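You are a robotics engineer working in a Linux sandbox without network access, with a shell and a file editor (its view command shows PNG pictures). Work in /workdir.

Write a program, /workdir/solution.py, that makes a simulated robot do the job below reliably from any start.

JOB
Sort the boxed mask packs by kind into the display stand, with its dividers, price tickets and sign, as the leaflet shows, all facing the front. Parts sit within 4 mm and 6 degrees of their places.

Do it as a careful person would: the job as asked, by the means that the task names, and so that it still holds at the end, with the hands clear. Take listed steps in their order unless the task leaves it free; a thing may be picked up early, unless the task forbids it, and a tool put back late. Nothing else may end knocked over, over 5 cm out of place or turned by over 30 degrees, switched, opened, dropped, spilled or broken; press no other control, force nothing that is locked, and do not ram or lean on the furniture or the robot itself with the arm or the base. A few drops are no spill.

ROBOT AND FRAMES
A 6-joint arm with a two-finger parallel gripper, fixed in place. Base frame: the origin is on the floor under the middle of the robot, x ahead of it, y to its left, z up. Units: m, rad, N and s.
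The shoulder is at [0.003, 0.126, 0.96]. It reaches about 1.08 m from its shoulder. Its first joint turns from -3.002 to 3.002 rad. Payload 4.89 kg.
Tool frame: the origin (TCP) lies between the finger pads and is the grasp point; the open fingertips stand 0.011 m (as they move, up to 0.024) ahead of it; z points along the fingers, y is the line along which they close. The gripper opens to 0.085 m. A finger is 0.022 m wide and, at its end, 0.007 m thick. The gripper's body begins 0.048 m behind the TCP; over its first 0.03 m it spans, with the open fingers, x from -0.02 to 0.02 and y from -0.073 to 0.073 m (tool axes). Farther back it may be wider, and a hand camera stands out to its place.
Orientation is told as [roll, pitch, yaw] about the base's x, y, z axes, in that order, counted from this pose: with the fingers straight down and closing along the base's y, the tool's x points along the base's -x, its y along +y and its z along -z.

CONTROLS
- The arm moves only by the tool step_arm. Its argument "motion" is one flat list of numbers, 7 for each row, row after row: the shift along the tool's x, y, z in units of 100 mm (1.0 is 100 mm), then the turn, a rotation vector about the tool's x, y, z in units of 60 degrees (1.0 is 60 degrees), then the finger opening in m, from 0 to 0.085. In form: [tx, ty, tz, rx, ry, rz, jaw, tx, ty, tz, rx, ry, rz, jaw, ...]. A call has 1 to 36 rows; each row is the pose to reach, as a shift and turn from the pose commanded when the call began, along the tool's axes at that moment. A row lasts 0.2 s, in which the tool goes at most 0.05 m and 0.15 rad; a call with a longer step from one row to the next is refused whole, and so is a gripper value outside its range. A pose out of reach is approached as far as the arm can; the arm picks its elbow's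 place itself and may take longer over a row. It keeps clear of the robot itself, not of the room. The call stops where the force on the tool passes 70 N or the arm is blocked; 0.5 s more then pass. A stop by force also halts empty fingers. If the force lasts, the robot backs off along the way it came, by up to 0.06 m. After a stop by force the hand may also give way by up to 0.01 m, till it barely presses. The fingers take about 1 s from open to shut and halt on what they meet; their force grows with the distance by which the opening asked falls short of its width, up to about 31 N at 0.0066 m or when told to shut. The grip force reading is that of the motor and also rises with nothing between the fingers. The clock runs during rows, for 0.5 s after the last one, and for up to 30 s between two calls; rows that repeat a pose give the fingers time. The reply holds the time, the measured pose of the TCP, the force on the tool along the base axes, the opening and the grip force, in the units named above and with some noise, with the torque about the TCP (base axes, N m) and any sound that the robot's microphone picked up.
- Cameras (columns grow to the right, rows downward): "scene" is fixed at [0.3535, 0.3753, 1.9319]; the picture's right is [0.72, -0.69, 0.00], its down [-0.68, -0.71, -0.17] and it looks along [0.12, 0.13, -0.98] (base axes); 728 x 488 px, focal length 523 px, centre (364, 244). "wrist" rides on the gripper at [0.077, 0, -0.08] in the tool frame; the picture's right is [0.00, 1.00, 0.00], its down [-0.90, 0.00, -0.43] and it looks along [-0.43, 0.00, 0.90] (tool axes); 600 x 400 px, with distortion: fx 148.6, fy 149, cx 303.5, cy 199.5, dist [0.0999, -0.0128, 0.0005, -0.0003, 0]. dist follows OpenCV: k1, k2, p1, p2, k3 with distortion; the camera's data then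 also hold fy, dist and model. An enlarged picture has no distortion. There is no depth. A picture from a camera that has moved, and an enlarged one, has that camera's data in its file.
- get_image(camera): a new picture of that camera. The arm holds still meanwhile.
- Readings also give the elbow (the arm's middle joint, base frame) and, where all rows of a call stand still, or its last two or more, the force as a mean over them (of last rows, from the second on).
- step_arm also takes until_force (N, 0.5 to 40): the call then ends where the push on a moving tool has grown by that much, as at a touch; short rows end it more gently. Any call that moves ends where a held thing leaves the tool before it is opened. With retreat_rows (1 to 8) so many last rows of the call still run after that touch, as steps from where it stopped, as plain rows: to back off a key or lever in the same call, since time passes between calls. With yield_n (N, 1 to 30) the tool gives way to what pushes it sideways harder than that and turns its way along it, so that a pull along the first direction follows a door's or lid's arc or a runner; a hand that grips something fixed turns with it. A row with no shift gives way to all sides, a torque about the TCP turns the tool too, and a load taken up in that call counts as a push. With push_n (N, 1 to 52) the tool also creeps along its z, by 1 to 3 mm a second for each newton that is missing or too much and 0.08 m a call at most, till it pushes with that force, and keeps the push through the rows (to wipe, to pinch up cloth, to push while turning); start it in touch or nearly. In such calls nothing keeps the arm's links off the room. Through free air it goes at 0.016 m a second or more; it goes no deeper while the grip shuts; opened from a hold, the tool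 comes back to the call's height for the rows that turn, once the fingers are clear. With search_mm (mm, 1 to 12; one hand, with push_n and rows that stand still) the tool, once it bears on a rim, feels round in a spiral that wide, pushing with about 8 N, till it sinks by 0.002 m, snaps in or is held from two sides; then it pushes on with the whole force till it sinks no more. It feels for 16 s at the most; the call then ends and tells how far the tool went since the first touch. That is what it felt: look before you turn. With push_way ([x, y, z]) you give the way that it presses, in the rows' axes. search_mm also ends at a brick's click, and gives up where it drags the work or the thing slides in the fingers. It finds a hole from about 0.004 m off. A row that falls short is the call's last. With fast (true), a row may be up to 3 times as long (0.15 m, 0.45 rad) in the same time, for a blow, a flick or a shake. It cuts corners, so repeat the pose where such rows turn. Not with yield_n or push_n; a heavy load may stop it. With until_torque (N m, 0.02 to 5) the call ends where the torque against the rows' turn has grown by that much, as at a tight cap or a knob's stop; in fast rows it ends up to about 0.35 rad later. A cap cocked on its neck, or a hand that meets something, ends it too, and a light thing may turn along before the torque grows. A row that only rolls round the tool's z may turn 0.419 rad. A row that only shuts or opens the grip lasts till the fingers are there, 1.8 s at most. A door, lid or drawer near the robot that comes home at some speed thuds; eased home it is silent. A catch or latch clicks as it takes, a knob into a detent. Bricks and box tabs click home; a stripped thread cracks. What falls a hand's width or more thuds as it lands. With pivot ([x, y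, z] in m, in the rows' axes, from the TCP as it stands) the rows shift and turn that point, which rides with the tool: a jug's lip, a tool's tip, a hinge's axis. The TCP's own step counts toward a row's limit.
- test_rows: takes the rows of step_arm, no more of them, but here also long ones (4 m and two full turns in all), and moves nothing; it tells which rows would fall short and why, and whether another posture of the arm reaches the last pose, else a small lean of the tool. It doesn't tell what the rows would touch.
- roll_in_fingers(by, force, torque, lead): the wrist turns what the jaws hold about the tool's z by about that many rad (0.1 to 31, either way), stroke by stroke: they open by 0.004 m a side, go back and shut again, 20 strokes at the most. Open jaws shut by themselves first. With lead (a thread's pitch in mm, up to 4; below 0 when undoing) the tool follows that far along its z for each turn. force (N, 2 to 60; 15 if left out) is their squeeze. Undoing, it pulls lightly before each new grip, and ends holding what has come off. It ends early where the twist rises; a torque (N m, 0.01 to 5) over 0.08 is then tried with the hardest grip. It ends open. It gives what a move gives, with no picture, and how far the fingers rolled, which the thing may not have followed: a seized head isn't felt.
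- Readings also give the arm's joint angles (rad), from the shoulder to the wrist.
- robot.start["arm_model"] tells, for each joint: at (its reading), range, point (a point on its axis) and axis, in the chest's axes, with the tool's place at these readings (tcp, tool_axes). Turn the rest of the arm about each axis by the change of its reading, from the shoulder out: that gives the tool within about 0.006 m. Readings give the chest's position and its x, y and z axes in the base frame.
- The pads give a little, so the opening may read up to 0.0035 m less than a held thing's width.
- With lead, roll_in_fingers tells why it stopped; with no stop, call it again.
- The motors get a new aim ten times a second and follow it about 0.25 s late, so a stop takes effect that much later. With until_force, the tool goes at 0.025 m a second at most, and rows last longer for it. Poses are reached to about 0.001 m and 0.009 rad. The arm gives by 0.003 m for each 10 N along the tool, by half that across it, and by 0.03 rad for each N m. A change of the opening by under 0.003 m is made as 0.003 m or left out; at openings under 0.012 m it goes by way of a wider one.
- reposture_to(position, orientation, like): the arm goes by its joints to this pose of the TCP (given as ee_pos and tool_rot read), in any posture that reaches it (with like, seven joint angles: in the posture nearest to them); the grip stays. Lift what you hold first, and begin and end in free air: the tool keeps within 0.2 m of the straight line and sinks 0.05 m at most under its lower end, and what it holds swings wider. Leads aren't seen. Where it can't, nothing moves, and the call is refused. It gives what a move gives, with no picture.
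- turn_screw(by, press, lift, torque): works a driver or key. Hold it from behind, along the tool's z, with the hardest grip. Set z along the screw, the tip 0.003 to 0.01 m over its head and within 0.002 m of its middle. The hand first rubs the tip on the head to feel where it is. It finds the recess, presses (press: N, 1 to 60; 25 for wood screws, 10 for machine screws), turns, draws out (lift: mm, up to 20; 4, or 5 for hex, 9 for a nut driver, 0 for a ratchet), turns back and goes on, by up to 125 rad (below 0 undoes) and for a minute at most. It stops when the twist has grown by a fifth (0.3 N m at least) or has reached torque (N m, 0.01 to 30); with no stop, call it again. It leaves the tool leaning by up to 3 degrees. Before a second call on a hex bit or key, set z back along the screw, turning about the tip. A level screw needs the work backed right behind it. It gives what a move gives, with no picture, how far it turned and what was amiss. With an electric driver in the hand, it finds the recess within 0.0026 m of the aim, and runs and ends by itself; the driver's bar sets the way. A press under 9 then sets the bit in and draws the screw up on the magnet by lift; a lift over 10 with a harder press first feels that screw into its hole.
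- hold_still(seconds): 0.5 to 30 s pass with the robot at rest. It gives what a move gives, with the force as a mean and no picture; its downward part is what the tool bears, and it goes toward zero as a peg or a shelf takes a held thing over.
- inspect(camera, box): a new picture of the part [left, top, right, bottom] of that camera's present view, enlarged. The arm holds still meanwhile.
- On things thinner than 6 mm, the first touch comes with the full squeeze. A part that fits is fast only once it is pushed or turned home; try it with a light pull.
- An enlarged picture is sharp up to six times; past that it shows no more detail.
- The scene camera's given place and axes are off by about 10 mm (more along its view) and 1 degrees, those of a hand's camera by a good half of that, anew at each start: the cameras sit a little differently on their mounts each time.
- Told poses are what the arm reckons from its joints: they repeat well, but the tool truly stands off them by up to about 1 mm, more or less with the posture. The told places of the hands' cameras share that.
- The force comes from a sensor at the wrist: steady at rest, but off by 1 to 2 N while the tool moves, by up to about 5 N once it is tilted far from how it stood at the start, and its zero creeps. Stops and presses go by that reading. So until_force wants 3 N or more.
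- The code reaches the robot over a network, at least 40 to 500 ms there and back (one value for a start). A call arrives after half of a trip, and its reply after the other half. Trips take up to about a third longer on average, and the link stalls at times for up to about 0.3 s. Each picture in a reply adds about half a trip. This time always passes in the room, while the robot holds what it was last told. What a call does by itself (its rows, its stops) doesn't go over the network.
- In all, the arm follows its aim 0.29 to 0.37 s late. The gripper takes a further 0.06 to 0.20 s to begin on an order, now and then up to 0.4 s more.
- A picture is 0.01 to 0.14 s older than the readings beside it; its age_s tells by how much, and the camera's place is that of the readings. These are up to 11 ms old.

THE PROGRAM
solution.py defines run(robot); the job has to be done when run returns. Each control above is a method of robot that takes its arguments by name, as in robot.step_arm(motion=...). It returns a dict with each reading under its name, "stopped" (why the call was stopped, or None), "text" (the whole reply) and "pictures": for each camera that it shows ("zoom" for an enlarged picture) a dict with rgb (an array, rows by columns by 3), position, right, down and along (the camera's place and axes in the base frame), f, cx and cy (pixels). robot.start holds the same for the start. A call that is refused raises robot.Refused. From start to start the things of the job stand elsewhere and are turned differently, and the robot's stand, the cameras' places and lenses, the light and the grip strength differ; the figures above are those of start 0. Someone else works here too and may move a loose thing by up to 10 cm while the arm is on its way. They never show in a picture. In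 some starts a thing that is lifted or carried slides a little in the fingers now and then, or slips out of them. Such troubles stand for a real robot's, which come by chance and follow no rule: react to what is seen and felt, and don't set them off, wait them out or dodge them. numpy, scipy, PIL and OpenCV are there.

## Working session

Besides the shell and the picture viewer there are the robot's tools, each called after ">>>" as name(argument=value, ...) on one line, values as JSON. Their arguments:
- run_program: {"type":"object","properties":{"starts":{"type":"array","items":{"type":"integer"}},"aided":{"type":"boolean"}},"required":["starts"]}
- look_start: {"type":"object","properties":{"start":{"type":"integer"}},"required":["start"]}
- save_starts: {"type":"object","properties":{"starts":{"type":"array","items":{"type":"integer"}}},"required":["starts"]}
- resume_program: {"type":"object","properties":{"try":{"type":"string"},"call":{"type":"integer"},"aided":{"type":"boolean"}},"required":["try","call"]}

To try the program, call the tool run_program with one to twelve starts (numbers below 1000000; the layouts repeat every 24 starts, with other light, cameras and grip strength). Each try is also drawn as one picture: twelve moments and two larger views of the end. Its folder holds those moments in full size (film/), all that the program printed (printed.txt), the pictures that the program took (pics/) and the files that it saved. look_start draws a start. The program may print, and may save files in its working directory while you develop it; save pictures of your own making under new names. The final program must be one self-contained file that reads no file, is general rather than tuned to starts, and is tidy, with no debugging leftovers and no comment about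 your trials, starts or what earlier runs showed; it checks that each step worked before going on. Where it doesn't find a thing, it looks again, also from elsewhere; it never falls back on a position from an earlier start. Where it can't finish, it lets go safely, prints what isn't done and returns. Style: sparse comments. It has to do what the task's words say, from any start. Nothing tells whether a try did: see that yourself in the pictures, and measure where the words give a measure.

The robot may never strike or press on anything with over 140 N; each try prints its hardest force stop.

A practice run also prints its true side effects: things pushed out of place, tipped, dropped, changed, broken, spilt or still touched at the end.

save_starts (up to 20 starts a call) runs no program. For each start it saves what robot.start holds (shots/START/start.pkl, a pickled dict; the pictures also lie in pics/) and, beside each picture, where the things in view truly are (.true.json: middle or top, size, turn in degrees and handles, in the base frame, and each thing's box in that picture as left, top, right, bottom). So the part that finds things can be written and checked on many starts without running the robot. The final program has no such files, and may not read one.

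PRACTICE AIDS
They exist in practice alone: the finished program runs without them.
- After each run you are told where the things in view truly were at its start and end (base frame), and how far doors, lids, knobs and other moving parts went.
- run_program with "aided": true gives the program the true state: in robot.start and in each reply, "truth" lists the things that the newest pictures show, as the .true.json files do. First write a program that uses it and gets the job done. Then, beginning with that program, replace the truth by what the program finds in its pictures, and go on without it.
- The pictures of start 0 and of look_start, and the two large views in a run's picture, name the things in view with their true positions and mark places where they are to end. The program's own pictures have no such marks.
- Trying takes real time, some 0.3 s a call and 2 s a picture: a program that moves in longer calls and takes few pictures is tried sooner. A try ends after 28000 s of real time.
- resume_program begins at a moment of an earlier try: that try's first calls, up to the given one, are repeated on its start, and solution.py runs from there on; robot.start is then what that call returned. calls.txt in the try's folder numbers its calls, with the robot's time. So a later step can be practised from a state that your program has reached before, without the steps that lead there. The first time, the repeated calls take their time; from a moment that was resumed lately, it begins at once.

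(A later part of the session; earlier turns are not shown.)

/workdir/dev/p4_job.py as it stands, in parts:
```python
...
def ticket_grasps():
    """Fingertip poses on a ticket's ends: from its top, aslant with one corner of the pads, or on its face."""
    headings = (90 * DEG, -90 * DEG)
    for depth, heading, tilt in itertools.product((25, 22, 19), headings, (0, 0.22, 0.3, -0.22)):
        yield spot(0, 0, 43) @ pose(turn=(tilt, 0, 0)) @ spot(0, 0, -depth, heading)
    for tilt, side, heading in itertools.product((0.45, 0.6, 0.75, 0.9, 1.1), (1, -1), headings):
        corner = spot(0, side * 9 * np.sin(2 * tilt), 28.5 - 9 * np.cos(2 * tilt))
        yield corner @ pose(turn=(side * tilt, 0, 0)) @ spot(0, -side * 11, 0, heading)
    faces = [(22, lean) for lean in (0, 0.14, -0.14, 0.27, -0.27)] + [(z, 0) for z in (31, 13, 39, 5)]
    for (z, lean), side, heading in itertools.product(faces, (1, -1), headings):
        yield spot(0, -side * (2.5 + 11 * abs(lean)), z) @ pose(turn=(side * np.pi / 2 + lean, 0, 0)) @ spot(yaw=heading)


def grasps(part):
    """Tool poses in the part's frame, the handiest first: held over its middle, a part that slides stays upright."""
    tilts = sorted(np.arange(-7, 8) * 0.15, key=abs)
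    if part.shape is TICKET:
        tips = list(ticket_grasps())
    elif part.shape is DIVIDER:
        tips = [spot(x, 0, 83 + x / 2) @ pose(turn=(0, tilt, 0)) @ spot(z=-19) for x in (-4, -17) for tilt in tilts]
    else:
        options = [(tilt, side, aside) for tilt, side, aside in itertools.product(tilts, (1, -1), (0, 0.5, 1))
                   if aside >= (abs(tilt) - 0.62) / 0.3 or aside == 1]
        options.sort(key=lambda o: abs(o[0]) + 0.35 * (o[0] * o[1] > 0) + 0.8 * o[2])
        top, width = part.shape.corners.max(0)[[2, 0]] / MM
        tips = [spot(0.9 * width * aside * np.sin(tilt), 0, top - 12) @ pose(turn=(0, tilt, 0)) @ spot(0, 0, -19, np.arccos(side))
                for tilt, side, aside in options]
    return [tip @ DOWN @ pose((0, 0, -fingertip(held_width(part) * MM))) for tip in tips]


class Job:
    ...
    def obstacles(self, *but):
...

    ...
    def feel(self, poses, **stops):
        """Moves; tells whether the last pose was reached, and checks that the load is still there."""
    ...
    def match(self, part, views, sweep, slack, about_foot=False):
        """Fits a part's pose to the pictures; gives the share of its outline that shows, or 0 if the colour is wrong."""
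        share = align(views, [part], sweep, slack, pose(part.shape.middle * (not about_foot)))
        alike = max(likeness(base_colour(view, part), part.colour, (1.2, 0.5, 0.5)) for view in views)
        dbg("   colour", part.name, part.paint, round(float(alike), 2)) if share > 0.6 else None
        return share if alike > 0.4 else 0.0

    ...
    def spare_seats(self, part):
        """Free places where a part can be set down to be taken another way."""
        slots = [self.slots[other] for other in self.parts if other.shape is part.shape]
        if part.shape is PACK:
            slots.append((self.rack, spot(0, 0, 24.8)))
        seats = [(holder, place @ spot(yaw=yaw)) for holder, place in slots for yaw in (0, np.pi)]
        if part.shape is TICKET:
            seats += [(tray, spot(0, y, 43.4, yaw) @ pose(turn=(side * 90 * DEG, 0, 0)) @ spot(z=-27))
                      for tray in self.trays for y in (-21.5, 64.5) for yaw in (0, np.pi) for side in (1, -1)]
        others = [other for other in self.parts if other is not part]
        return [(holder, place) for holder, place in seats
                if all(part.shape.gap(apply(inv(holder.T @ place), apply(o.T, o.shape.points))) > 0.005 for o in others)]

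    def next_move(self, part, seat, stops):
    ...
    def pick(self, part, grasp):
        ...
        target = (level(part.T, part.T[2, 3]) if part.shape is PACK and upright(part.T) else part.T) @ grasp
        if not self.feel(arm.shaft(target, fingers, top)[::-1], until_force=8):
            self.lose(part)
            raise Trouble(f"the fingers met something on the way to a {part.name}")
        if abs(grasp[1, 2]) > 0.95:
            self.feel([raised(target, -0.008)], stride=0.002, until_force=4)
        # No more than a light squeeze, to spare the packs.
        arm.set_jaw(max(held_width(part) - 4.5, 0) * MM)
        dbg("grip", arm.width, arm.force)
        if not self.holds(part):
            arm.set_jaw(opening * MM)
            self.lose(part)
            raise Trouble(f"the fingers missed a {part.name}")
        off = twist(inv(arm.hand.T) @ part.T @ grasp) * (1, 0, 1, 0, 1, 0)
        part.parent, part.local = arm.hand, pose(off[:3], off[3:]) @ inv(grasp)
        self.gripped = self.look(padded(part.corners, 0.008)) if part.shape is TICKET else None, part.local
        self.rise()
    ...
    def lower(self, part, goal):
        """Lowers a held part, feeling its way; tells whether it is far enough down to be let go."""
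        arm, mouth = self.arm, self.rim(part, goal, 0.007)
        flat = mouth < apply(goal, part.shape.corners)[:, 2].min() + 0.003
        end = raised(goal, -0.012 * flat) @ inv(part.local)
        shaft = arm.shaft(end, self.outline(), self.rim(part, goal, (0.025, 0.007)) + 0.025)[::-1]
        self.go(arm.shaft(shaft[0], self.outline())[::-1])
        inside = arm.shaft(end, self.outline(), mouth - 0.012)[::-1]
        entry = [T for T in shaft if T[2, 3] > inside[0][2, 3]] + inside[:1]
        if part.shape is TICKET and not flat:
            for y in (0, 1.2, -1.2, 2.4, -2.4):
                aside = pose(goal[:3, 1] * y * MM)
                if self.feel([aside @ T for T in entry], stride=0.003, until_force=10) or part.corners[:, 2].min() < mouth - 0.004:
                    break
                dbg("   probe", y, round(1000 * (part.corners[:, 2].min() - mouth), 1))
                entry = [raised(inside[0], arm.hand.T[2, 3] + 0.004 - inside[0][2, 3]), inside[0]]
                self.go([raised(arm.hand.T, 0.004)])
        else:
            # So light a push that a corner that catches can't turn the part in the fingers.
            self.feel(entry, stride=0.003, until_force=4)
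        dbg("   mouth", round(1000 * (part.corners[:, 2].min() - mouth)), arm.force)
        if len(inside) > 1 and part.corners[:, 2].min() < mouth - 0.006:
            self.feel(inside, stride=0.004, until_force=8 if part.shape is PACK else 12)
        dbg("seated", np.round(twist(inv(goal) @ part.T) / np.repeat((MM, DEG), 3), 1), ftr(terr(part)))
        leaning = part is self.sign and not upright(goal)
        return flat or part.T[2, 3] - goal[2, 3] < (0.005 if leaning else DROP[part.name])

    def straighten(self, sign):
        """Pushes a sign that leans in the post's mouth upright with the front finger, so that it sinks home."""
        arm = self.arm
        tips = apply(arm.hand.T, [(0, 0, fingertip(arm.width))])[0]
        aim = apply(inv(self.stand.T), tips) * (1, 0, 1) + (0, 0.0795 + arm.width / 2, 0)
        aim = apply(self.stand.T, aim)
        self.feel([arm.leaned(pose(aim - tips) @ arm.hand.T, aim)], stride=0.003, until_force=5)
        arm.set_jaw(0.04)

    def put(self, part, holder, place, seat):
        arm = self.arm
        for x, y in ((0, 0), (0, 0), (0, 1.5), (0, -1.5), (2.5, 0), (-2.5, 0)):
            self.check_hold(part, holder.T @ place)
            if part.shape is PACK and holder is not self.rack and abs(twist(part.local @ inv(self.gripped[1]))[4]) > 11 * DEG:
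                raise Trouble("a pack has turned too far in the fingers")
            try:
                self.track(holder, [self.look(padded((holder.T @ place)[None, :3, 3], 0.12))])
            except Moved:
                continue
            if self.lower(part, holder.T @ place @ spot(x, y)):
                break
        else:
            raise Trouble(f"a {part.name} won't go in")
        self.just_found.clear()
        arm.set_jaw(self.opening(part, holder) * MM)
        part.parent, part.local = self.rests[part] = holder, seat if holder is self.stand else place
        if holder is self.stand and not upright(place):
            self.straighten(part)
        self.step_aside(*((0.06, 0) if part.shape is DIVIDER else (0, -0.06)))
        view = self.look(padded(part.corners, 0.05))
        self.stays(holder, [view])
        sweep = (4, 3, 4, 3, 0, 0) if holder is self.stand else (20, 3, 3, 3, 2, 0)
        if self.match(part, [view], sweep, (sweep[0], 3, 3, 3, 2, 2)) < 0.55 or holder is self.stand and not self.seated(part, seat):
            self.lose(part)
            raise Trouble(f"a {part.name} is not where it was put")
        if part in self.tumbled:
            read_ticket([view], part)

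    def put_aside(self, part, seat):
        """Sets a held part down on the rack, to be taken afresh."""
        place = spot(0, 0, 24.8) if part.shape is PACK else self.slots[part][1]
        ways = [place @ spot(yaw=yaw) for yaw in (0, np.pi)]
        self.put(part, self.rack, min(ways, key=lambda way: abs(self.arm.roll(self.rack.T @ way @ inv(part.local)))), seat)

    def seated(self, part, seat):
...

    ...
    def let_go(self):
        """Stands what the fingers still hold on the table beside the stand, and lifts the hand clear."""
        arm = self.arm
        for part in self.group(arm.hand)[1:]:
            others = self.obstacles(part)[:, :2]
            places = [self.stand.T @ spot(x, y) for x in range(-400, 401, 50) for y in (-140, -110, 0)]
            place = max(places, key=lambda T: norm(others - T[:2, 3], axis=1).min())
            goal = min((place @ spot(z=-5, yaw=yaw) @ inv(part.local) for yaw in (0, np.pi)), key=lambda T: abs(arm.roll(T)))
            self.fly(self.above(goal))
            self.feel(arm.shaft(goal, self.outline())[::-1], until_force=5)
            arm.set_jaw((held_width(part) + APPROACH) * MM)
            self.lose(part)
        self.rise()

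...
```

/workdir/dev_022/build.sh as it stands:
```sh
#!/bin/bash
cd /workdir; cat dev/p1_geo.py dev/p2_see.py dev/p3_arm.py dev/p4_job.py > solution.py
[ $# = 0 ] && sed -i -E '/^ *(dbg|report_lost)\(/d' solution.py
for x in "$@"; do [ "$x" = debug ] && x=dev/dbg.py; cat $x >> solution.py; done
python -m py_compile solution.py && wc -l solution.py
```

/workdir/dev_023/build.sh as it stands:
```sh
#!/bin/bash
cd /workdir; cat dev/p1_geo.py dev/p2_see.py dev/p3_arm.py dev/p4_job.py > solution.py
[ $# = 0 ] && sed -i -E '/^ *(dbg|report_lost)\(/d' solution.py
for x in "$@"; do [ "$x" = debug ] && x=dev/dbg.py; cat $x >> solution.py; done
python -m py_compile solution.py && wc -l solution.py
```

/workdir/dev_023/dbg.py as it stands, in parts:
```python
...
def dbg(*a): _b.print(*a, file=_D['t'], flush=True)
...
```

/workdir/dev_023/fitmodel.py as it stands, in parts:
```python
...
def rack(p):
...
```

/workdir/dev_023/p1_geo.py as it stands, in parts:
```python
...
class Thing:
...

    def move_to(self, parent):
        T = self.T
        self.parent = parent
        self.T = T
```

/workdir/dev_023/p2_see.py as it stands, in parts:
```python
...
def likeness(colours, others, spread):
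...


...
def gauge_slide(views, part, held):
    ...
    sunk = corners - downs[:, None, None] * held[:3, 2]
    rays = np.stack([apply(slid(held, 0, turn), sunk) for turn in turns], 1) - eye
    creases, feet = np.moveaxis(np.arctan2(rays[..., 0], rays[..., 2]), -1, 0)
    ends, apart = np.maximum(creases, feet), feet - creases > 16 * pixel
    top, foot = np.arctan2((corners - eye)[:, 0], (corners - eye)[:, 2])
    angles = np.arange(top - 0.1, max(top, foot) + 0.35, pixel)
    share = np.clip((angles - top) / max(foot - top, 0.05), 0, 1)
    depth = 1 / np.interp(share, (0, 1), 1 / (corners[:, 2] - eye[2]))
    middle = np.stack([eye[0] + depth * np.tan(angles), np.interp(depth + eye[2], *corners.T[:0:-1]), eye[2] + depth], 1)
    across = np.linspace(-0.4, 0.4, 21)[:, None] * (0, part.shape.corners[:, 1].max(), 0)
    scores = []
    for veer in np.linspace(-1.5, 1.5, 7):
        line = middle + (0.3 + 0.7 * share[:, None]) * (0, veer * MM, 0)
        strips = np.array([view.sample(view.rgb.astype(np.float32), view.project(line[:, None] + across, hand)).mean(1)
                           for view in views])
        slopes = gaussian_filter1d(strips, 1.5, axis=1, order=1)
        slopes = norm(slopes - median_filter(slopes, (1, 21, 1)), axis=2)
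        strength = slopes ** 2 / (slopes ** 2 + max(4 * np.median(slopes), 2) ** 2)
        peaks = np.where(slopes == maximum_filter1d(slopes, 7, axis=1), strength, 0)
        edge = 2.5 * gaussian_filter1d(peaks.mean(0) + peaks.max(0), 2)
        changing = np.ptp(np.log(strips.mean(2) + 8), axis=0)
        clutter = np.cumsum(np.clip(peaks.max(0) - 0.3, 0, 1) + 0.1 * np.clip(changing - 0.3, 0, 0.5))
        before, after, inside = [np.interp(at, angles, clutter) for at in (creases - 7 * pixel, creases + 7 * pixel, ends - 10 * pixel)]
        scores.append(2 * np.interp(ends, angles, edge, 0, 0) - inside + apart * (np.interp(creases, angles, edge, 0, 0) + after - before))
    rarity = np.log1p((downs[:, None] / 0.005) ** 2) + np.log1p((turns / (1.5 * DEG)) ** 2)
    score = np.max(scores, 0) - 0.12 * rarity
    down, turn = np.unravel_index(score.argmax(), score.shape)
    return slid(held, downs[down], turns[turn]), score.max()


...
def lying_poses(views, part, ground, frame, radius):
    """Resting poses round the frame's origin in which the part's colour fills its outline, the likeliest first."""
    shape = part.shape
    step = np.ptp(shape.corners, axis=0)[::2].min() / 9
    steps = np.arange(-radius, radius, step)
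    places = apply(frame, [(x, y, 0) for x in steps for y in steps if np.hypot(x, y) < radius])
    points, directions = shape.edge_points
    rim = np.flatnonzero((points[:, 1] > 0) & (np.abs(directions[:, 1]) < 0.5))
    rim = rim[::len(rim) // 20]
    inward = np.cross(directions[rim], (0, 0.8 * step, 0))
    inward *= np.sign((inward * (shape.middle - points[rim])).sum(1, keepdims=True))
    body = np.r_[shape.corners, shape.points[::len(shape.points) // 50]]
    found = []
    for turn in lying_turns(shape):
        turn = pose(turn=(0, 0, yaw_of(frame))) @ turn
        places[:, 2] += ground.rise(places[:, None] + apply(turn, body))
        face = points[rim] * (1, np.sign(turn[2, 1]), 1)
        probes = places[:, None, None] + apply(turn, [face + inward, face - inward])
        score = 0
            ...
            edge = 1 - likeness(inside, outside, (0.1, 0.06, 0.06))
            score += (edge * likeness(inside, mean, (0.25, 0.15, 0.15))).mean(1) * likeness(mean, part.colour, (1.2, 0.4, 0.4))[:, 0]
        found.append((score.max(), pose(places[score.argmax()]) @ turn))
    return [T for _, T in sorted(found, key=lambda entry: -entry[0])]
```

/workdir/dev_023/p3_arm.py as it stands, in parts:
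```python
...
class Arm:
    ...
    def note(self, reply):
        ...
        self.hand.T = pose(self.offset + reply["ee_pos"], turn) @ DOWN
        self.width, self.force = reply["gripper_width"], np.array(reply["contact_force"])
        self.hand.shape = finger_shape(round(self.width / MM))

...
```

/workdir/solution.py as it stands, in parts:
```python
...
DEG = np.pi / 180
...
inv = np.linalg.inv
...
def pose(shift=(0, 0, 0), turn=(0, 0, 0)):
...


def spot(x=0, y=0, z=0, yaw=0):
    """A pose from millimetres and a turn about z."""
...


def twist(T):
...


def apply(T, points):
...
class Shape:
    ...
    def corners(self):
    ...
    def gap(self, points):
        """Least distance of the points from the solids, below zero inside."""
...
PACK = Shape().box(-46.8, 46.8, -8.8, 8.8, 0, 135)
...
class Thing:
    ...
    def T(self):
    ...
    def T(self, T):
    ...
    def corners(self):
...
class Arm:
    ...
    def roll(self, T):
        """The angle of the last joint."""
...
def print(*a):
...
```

```bash
cd /workdir; python - <<'EOF'
def edit(p,pairs):
    s=open(p).read()
    for a,b in pairs:
        assert s.count(a)==1,(s.count(a),a)
        s=s.replace(a,b)
    open(p,'w').write(s)
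edit('dev/p2_see.py',[
('''    middle = np.stack([eye[0] + depth * np.tan(angles), np.interp(depth + eye[2], *corners.T[:0:-1]), eye[2] + depth], 1)
''','''    z = eye[2] + depth
    middle = np.stack([eye[0] + depth * np.tan(angles), np.interp(z, corners[:, 2], corners[:, 1]), z], 1)
'''),
('''        before, after, inside = [np.interp(at, angles, clutter) for at in (creases - 7 * pixel, creases + 7 * pixel, ends - 10 * pixel)]
        scores.append(2 * np.interp(ends, angles, edge, 0, 0) - inside + apart * (np.interp(creases, angles, edge, 0, 0) + after - before))
''','''        before, after = [np.interp(creases + aside * pixel, angles, clutter) for aside in (-7, 7)]
        crease = np.interp(creases, angles, edge, 0, 0) + after - before
        end = 2 * np.interp(ends, angles, edge, 0, 0) - np.interp(ends - 10 * pixel, angles, clutter)
        scores.append(end + apart * crease)
'''),
('''            score += (edge * likeness(inside, mean, (0.25, 0.15, 0.15))).mean(1) * likeness(mean, part.colour, (1.2, 0.4, 0.4))[:, 0]
''','''            plain = likeness(inside, mean, (0.25, 0.15, 0.15))
            score += (edge * plain * likeness(mean, part.colour, (1.2, 0.4, 0.4))).mean(1)
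'''),
])
edit('dev/p4_job.py',[
('''        yield spot(0, -side * (2.5 + 11 * abs(lean)), z) @ pose(turn=(side * np.pi / 2 + lean, 0, 0)) @ spot(yaw=heading)
''','''        face = spot(0, -side * (2.5 + 11 * abs(lean)), z)
        yield face @ pose(turn=(side * np.pi / 2 + lean, 0, 0)) @ spot(yaw=heading)
'''),
('''        tips = [spot(0.9 * width * aside * np.sin(tilt), 0, top - 12) @ pose(turn=(0, tilt, 0)) @ spot(0, 0, -19, np.arccos(side))
                for tilt, side, aside in options]
''','''        tips = [spot(0.9 * width * aside * np.sin(tilt), 0, top - 12) @ pose(turn=(0, tilt, 0))
                @ spot(0, 0, -19, np.arccos(side)) for tilt, side, aside in options]
'''),
('''"""Fits a part's pose to the pictures; gives the share of its outline that shows, or 0 if the colour is wrong."""''',
 '''"""Fits a part's pose to the pictures; gives the share of its outline that shows, or 0 for a wrong colour."""'''),
('''        others = [other for other in self.parts if other is not part]
        return [(holder, place) for holder, place in seats
                if all(part.shape.gap(apply(inv(holder.T @ place), apply(o.T, o.shape.points))) > 0.005 for o in others)]
''','''        others = self.obstacles(part, *self.holders)
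        return [(holder, place) for holder, place in seats
                if part.shape.gap(apply(inv(holder.T @ place), others)) > 0.005]
'''),
('''                if self.feel([aside @ T for T in entry], stride=0.003, until_force=10) or part.corners[:, 2].min() < mouth - 0.004:
                    break
''','''                arrived = self.feel([aside @ T for T in entry], stride=0.003, until_force=10)
                if arrived or part.corners[:, 2].min() < mouth - 0.004:
                    break
'''),
('''            if part.shape is PACK and holder is not self.rack and abs(twist(part.local @ inv(self.gripped[1]))[4]) > 11 * DEG:
''','''            turned = abs(twist(part.local @ inv(self.gripped[1]))[4])
            if part.shape is PACK and holder is not self.rack and turned > 11 * DEG:
'''),
('''        if self.match(part, [view], sweep, (sweep[0], 3, 3, 3, 2, 2)) < 0.55 or holder is self.stand and not self.seated(part, seat):
''','''        share = self.match(part, [view], sweep, (sweep[0], 3, 3, 3, 2, 2))
        if share < 0.55 or holder is self.stand and not self.seated(part, seat):
'''),
('''        self.put(part, self.rack, min(ways, key=lambda way: abs(self.arm.roll(self.rack.T @ way @ inv(part.local)))), seat)
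''','''        way = min(ways, key=lambda way: abs(self.arm.roll(self.rack.T @ way @ inv(part.local))))
        self.put(part, self.rack, way, seat)
'''),
('''            goal = min((place @ spot(z=-5, yaw=yaw) @ inv(part.local) for yaw in (0, np.pi)), key=lambda T: abs(arm.roll(T)))
''','''            ways = [place @ spot(z=-5, yaw=yaw) @ inv(part.local) for yaw in (0, np.pi)]
            goal = min(ways, key=lambda T: abs(arm.roll(T)))
'''),
])
EOF
dev/build.sh; awk 'length>120{print FILENAME":"FNR": "$0}' solution.py; python -m pyflakes solution.py 2>&1 | head; python - <<'EOF'
import ast,re,collections
src=open('/workdir/solution.py').read(); t=ast.parse(src)
names=collections.Counter(re.findall(r'[A-Za-z_]\w*',src))
for n in ast.walk(t):
    if isinstance(n,(ast.FunctionDef,ast.ClassDef)) and names[n.name]<2: print('unused def',n.name)
    if isinstance(n,ast.FunctionDef):
        st={x.id for x in ast.walk(n) if isinstance(x,ast.Name) and isinstance(x.ctx,ast.Store)}|{a.arg for a in n.args.args}
        ld={x.id for x in ast.walk(n) if isinstance(x,ast.Name) and isinstance(x.ctx,ast.Load)}
        if st-ld-{'_','self'}: print(n.name,st-ld-{'_','self'})
at=collections.defaultdict(set)
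for n in ast.walk(t):
    if isinstance(n,ast.Attribute): at[type(n.ctx).__name__].add(n.attr)
print('attrs never read',at['Store']-at['Load'])
print([n.id for x in t.body if isinstance(x,ast.Assign) for n in ast.walk(x.targets[0]) if isinstance(n,ast.Name) and names[n.id]<2])
EOF
```

```text
1449 solution.py
python3.13: No module named pyflakes
unused def move_to
straighten {'sign'}
attrs never read {'force'}
[]
```

```bash
cd /workdir; grep -n "move_to\|\.force" dev/*.py | cut -c1-150; python - <<'EOF'
def edit(p,pairs):
    s=open(p).read()
    for a,b in pairs:
        assert s.count(a)==1,(s.count(a),a)
        s=s.replace(a,b)
    open(p,'w').write(s)
edit('dev/p1_geo.py',[('''
    def move_to(self, parent):
        T = self.T
        self.parent = parent
        self.T = T
''','')])
edit('dev/p3_arm.py',[('''        self.width, self.force = reply["gripper_width"], np.array(reply["contact_force"])
''','''        self.width = reply["gripper_width"]
''')])
edit('dev/p4_job.py',[('def straighten(self, sign):','def straighten_sign(self):'),('self.straighten(part)','self.straighten_sign()'),
('dbg("grip", arm.width, arm.force)','dbg("grip", arm.width)'),('mouth)), arm.force)','mouth)))')])
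EOF
cat dev/dbg.py | head -70
```

```text
dev/clean_020.py:238:    def move_to(self, parent):
dev/clean_020.py:716:        self.width, self.force = reply["gripper_width"], np.array(reply["contact_force"])
dev/p1_geo.py:238:    def move_to(self, parent):
dev/p3_arm.py:30:        self.width, self.force = reply["gripper_width"], np.array(reply["contact_force"])
dev/p4_job.py:374:        dbg("grip", arm.width, arm.force)
dev/p4_job.py:444:        dbg("   mouth", round(1000 * (part.corners[:, 2].min() - mouth)), arm.force)
dev/x_grip.py:12:    a.set_jaw(0.016); p.move_to(a.hand); T=a.hand.T; a.move([raised(T,0.15)]); j.look(p.corners); print(robot.hold_still(seconds=1)['
dev/x_grip.py:13:    a.move([raised(T,0.04)]); a.move([raised(T,-0.004)],stride=0.003,until_force=8); print(a.force,a.hand.T[2,3]-T[2,3]); j.look(p.co


# ---- debug hooks (not in the final program)
import pickle as _pk, time as _time, traceback as _tb
_SH = dict(STAND=STAND, RACK=RACK, TRAY=TRAY, PACK=PACK, DIVIDER=DIVIDER, TICKET=TICKET, SIGN=SIGN, PALM=PALM)
_D = dict(n=0, job=None, f=None, t=open('dbg.txt', 'w'))
import builtins as _b
def dbg(*a): _b.print(*a, file=_D['t'], flush=True)
def print(*a):
    dbg(*a)
    if str(a[0]).startswith(('real', 'Not in', 'Trace')) or 'Error' in str(a[0]): _b.print(*a)
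def _snap():
    j = _D['job']; nm = {id(v): k for k, v in _SH.items()}
    return [(t.name, nm.get(id(t.shape), round(j.arm.width / MM)), t.paint, j.things.index(t.parent) if t.parent else None, t.local.copy()) for t in j.things]
def _log(*rec):
    if _D['f'] is None: _D['f'] = open('log.pkl', 'wb')
    _pk.dump(rec, _D['f']); _D['f'].flush()
_vi = View.__init__
def _vinit(self, picture, things, mount=np.eye(4)):
    _vi(self, picture, things, mount); _D['n'] += 1; self.n = _D['n']
    _log('view', self.n, {k: v for k, v in picture.items() if k != 'rgb'}, cv2.imencode('.png', picture['rgb'])[1].tobytes(), mount, _snap())
View.__init__ = _vinit
_ji = Job.__init__
def _jinit(self, robot):
    _ji(self, robot); _D['job'] = self
Job.__init__ = _jinit
_TN = dict(stand='display stand', rack='rack', tray='tray', divider='divider', ticket='ticket', sign='mask sign', pack='pack')
def terr(t, truth=None):
    truth = truth or _D.get('truth') or []
    c = (t.shape.corners.min(0) + t.shape.corners.max(0)) / 2; T = t.T; w = apply(T, c)
    cand = [x for x in truth if _TN[t.name] in x['name']]
    if not cand: return None
    x = min(cand, key=lambda x: norm(w - x['centre']))
    e = (x['centre'] - w) @ T[:3, :3] / MM
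    if norm(e) > 30 and t.parent is not None and t.parent.name != 'hand': return None
    yaw = (x['yaw'] + (90 if t.name == 'divider' else 0) - yaw_of(T) / DEG + 180) % 360 - 180
    return np.r_[e, yaw, x['tilt'], np.arccos(min(T[2, 2], 1)) / DEG]
def ftr(e): return '' if e is None else ' TRUE-EST ' + ' '.join(f'{x:.1f}' for x in e[:4]) + f' tilt {e[4]:.0f}/{e[5]:.1f}'
def report_lost(part, near):
    j = _D['job']; cand = [x for x in _D.get('truth') or [] if _TN[part.name] in x['name']]
    cand = [x for x in cand if all(norm(np.array(x['centre']) - p.corners.mean(0)) > 0.012 for p in j.parts if p.name == part.name and p is not part)]
    for x in cand[:2]:
        dbg('LOST', x['name'], 'stand frame', np.round(apply(inv(j.stand.T), np.array(x['centre'])) * 1000), 'from drop', np.round((x['centre'] - near) @ j.stand.T[:3, :3] * 1000), 'yaw', round(x['yaw'] - yaw_of(j.stand.T) / DEG), 'tilt', x['tilt'])
def _wrap(fn):
    def w(view, group, *a, **k):
        before, T0 = _snap(), group[0].T
        r = fn(view, group, *a, **k)
        idx = [_D['job'].things.index(t) for t in group]
        d = twist(inv(T0) @ group[0].T) / np.repeat((MM, DEG), 3)
        ns = [v.n for v in view] if isinstance(view, list) else [view.n]; view = view[-1] if isinstance(view, list) else view
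        dbg(f'   [v{view.n} {fn.__name__} {group[0].name}{idx[0]} f={view.f:.0f}] {r:.2f} d=' + ' '.join(f'{x:.1f}' for x in d) + ftr(terr(group[0])))
        for n in ns: _log(fn.__name__, n, idx, a, k, r, before, _snap())
        return r
    return w
align = _wrap(align); sweep_colours = _wrap(sweep_colours)
class _Spy:
    def __init__(s, r): s._r = r; s.start = r.start; s.Refused = r.Refused; s.n = 0
    def __getattr__(s, name):
        def call(**k):
            o = getattr(s._r, name)(**k); s.n += 1; s.t = o.get('time_s', getattr(s, 't', 0))
            _D['truth'] = o.get('truth')
            extra = [l for l in o['text'].split('\n') if l.split(':')[0] not in ('time_s', 'ee_pos', 'tool_rot', 'contact_force', 'torque', 'gripper_width', 'gripper_force', 'joint angles', 'elbow', 'chest position', 'chest axes', "joints allow a turn about the tool's z of", 'mean force', 'stops so far')]
            if name == 'step_arm' and (extra or o['stopped']): dbg(f'   <call {s.n} t={o["time_s"]} F={o["contact_force"]}', ' | '.join(extra)[:150])
            _log('call', s.n, name, k, {a: b for a, b in o.items() if a != 'pictures'})
            return o
        return call
_run = run
def run(robot):
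    t0 = _time.time(); spy = _Spy(robot)
    try: _run(spy)
```

```bash
cd /workdir; dev/build.sh; python dev/t_gauge.py 023 | tail -3; (time timeout 500 python dev/t_plan.py 0 17 22 23) 2>&1 | tail -12
```

```text
1444 solution.py
23_71 v91 pink g0.0 down 5.5 turn 0.2 s 3.55
23_71 v123 sign g0.0 down 17.0 turn 22.1 s 3.15 err [  9.3   0.4  17.7 -21.5] was [-1.7 -0.7] 1
162 113 112 [-0.   0.1 -0.1 -0.1] [1.  0.8 2.8 0.5] [ 2.4  1.6 26.9  1.9]
0: p3L-1 p5L3@18 p1R3@18 p4R2 p8R2 tF13d25 tF13d25 tF13d25 tF13d25 sR3/8  6s
17: p5R5@29 p1R1 p3L-1>t>R3 p4L3 p8R1 tF13d25 tF13d19 tF13d22 tF13d25 sR3  8s
22: p5R3 p1R2 tF13d25 tF13d25 tF13d25 tF13d25 sR1/8  3s
23: tF13d25 tF13d25 tF13d25 tF13d25  1s

real	0m18.389s
user	0m29.258s
sys	0m1.262s
```

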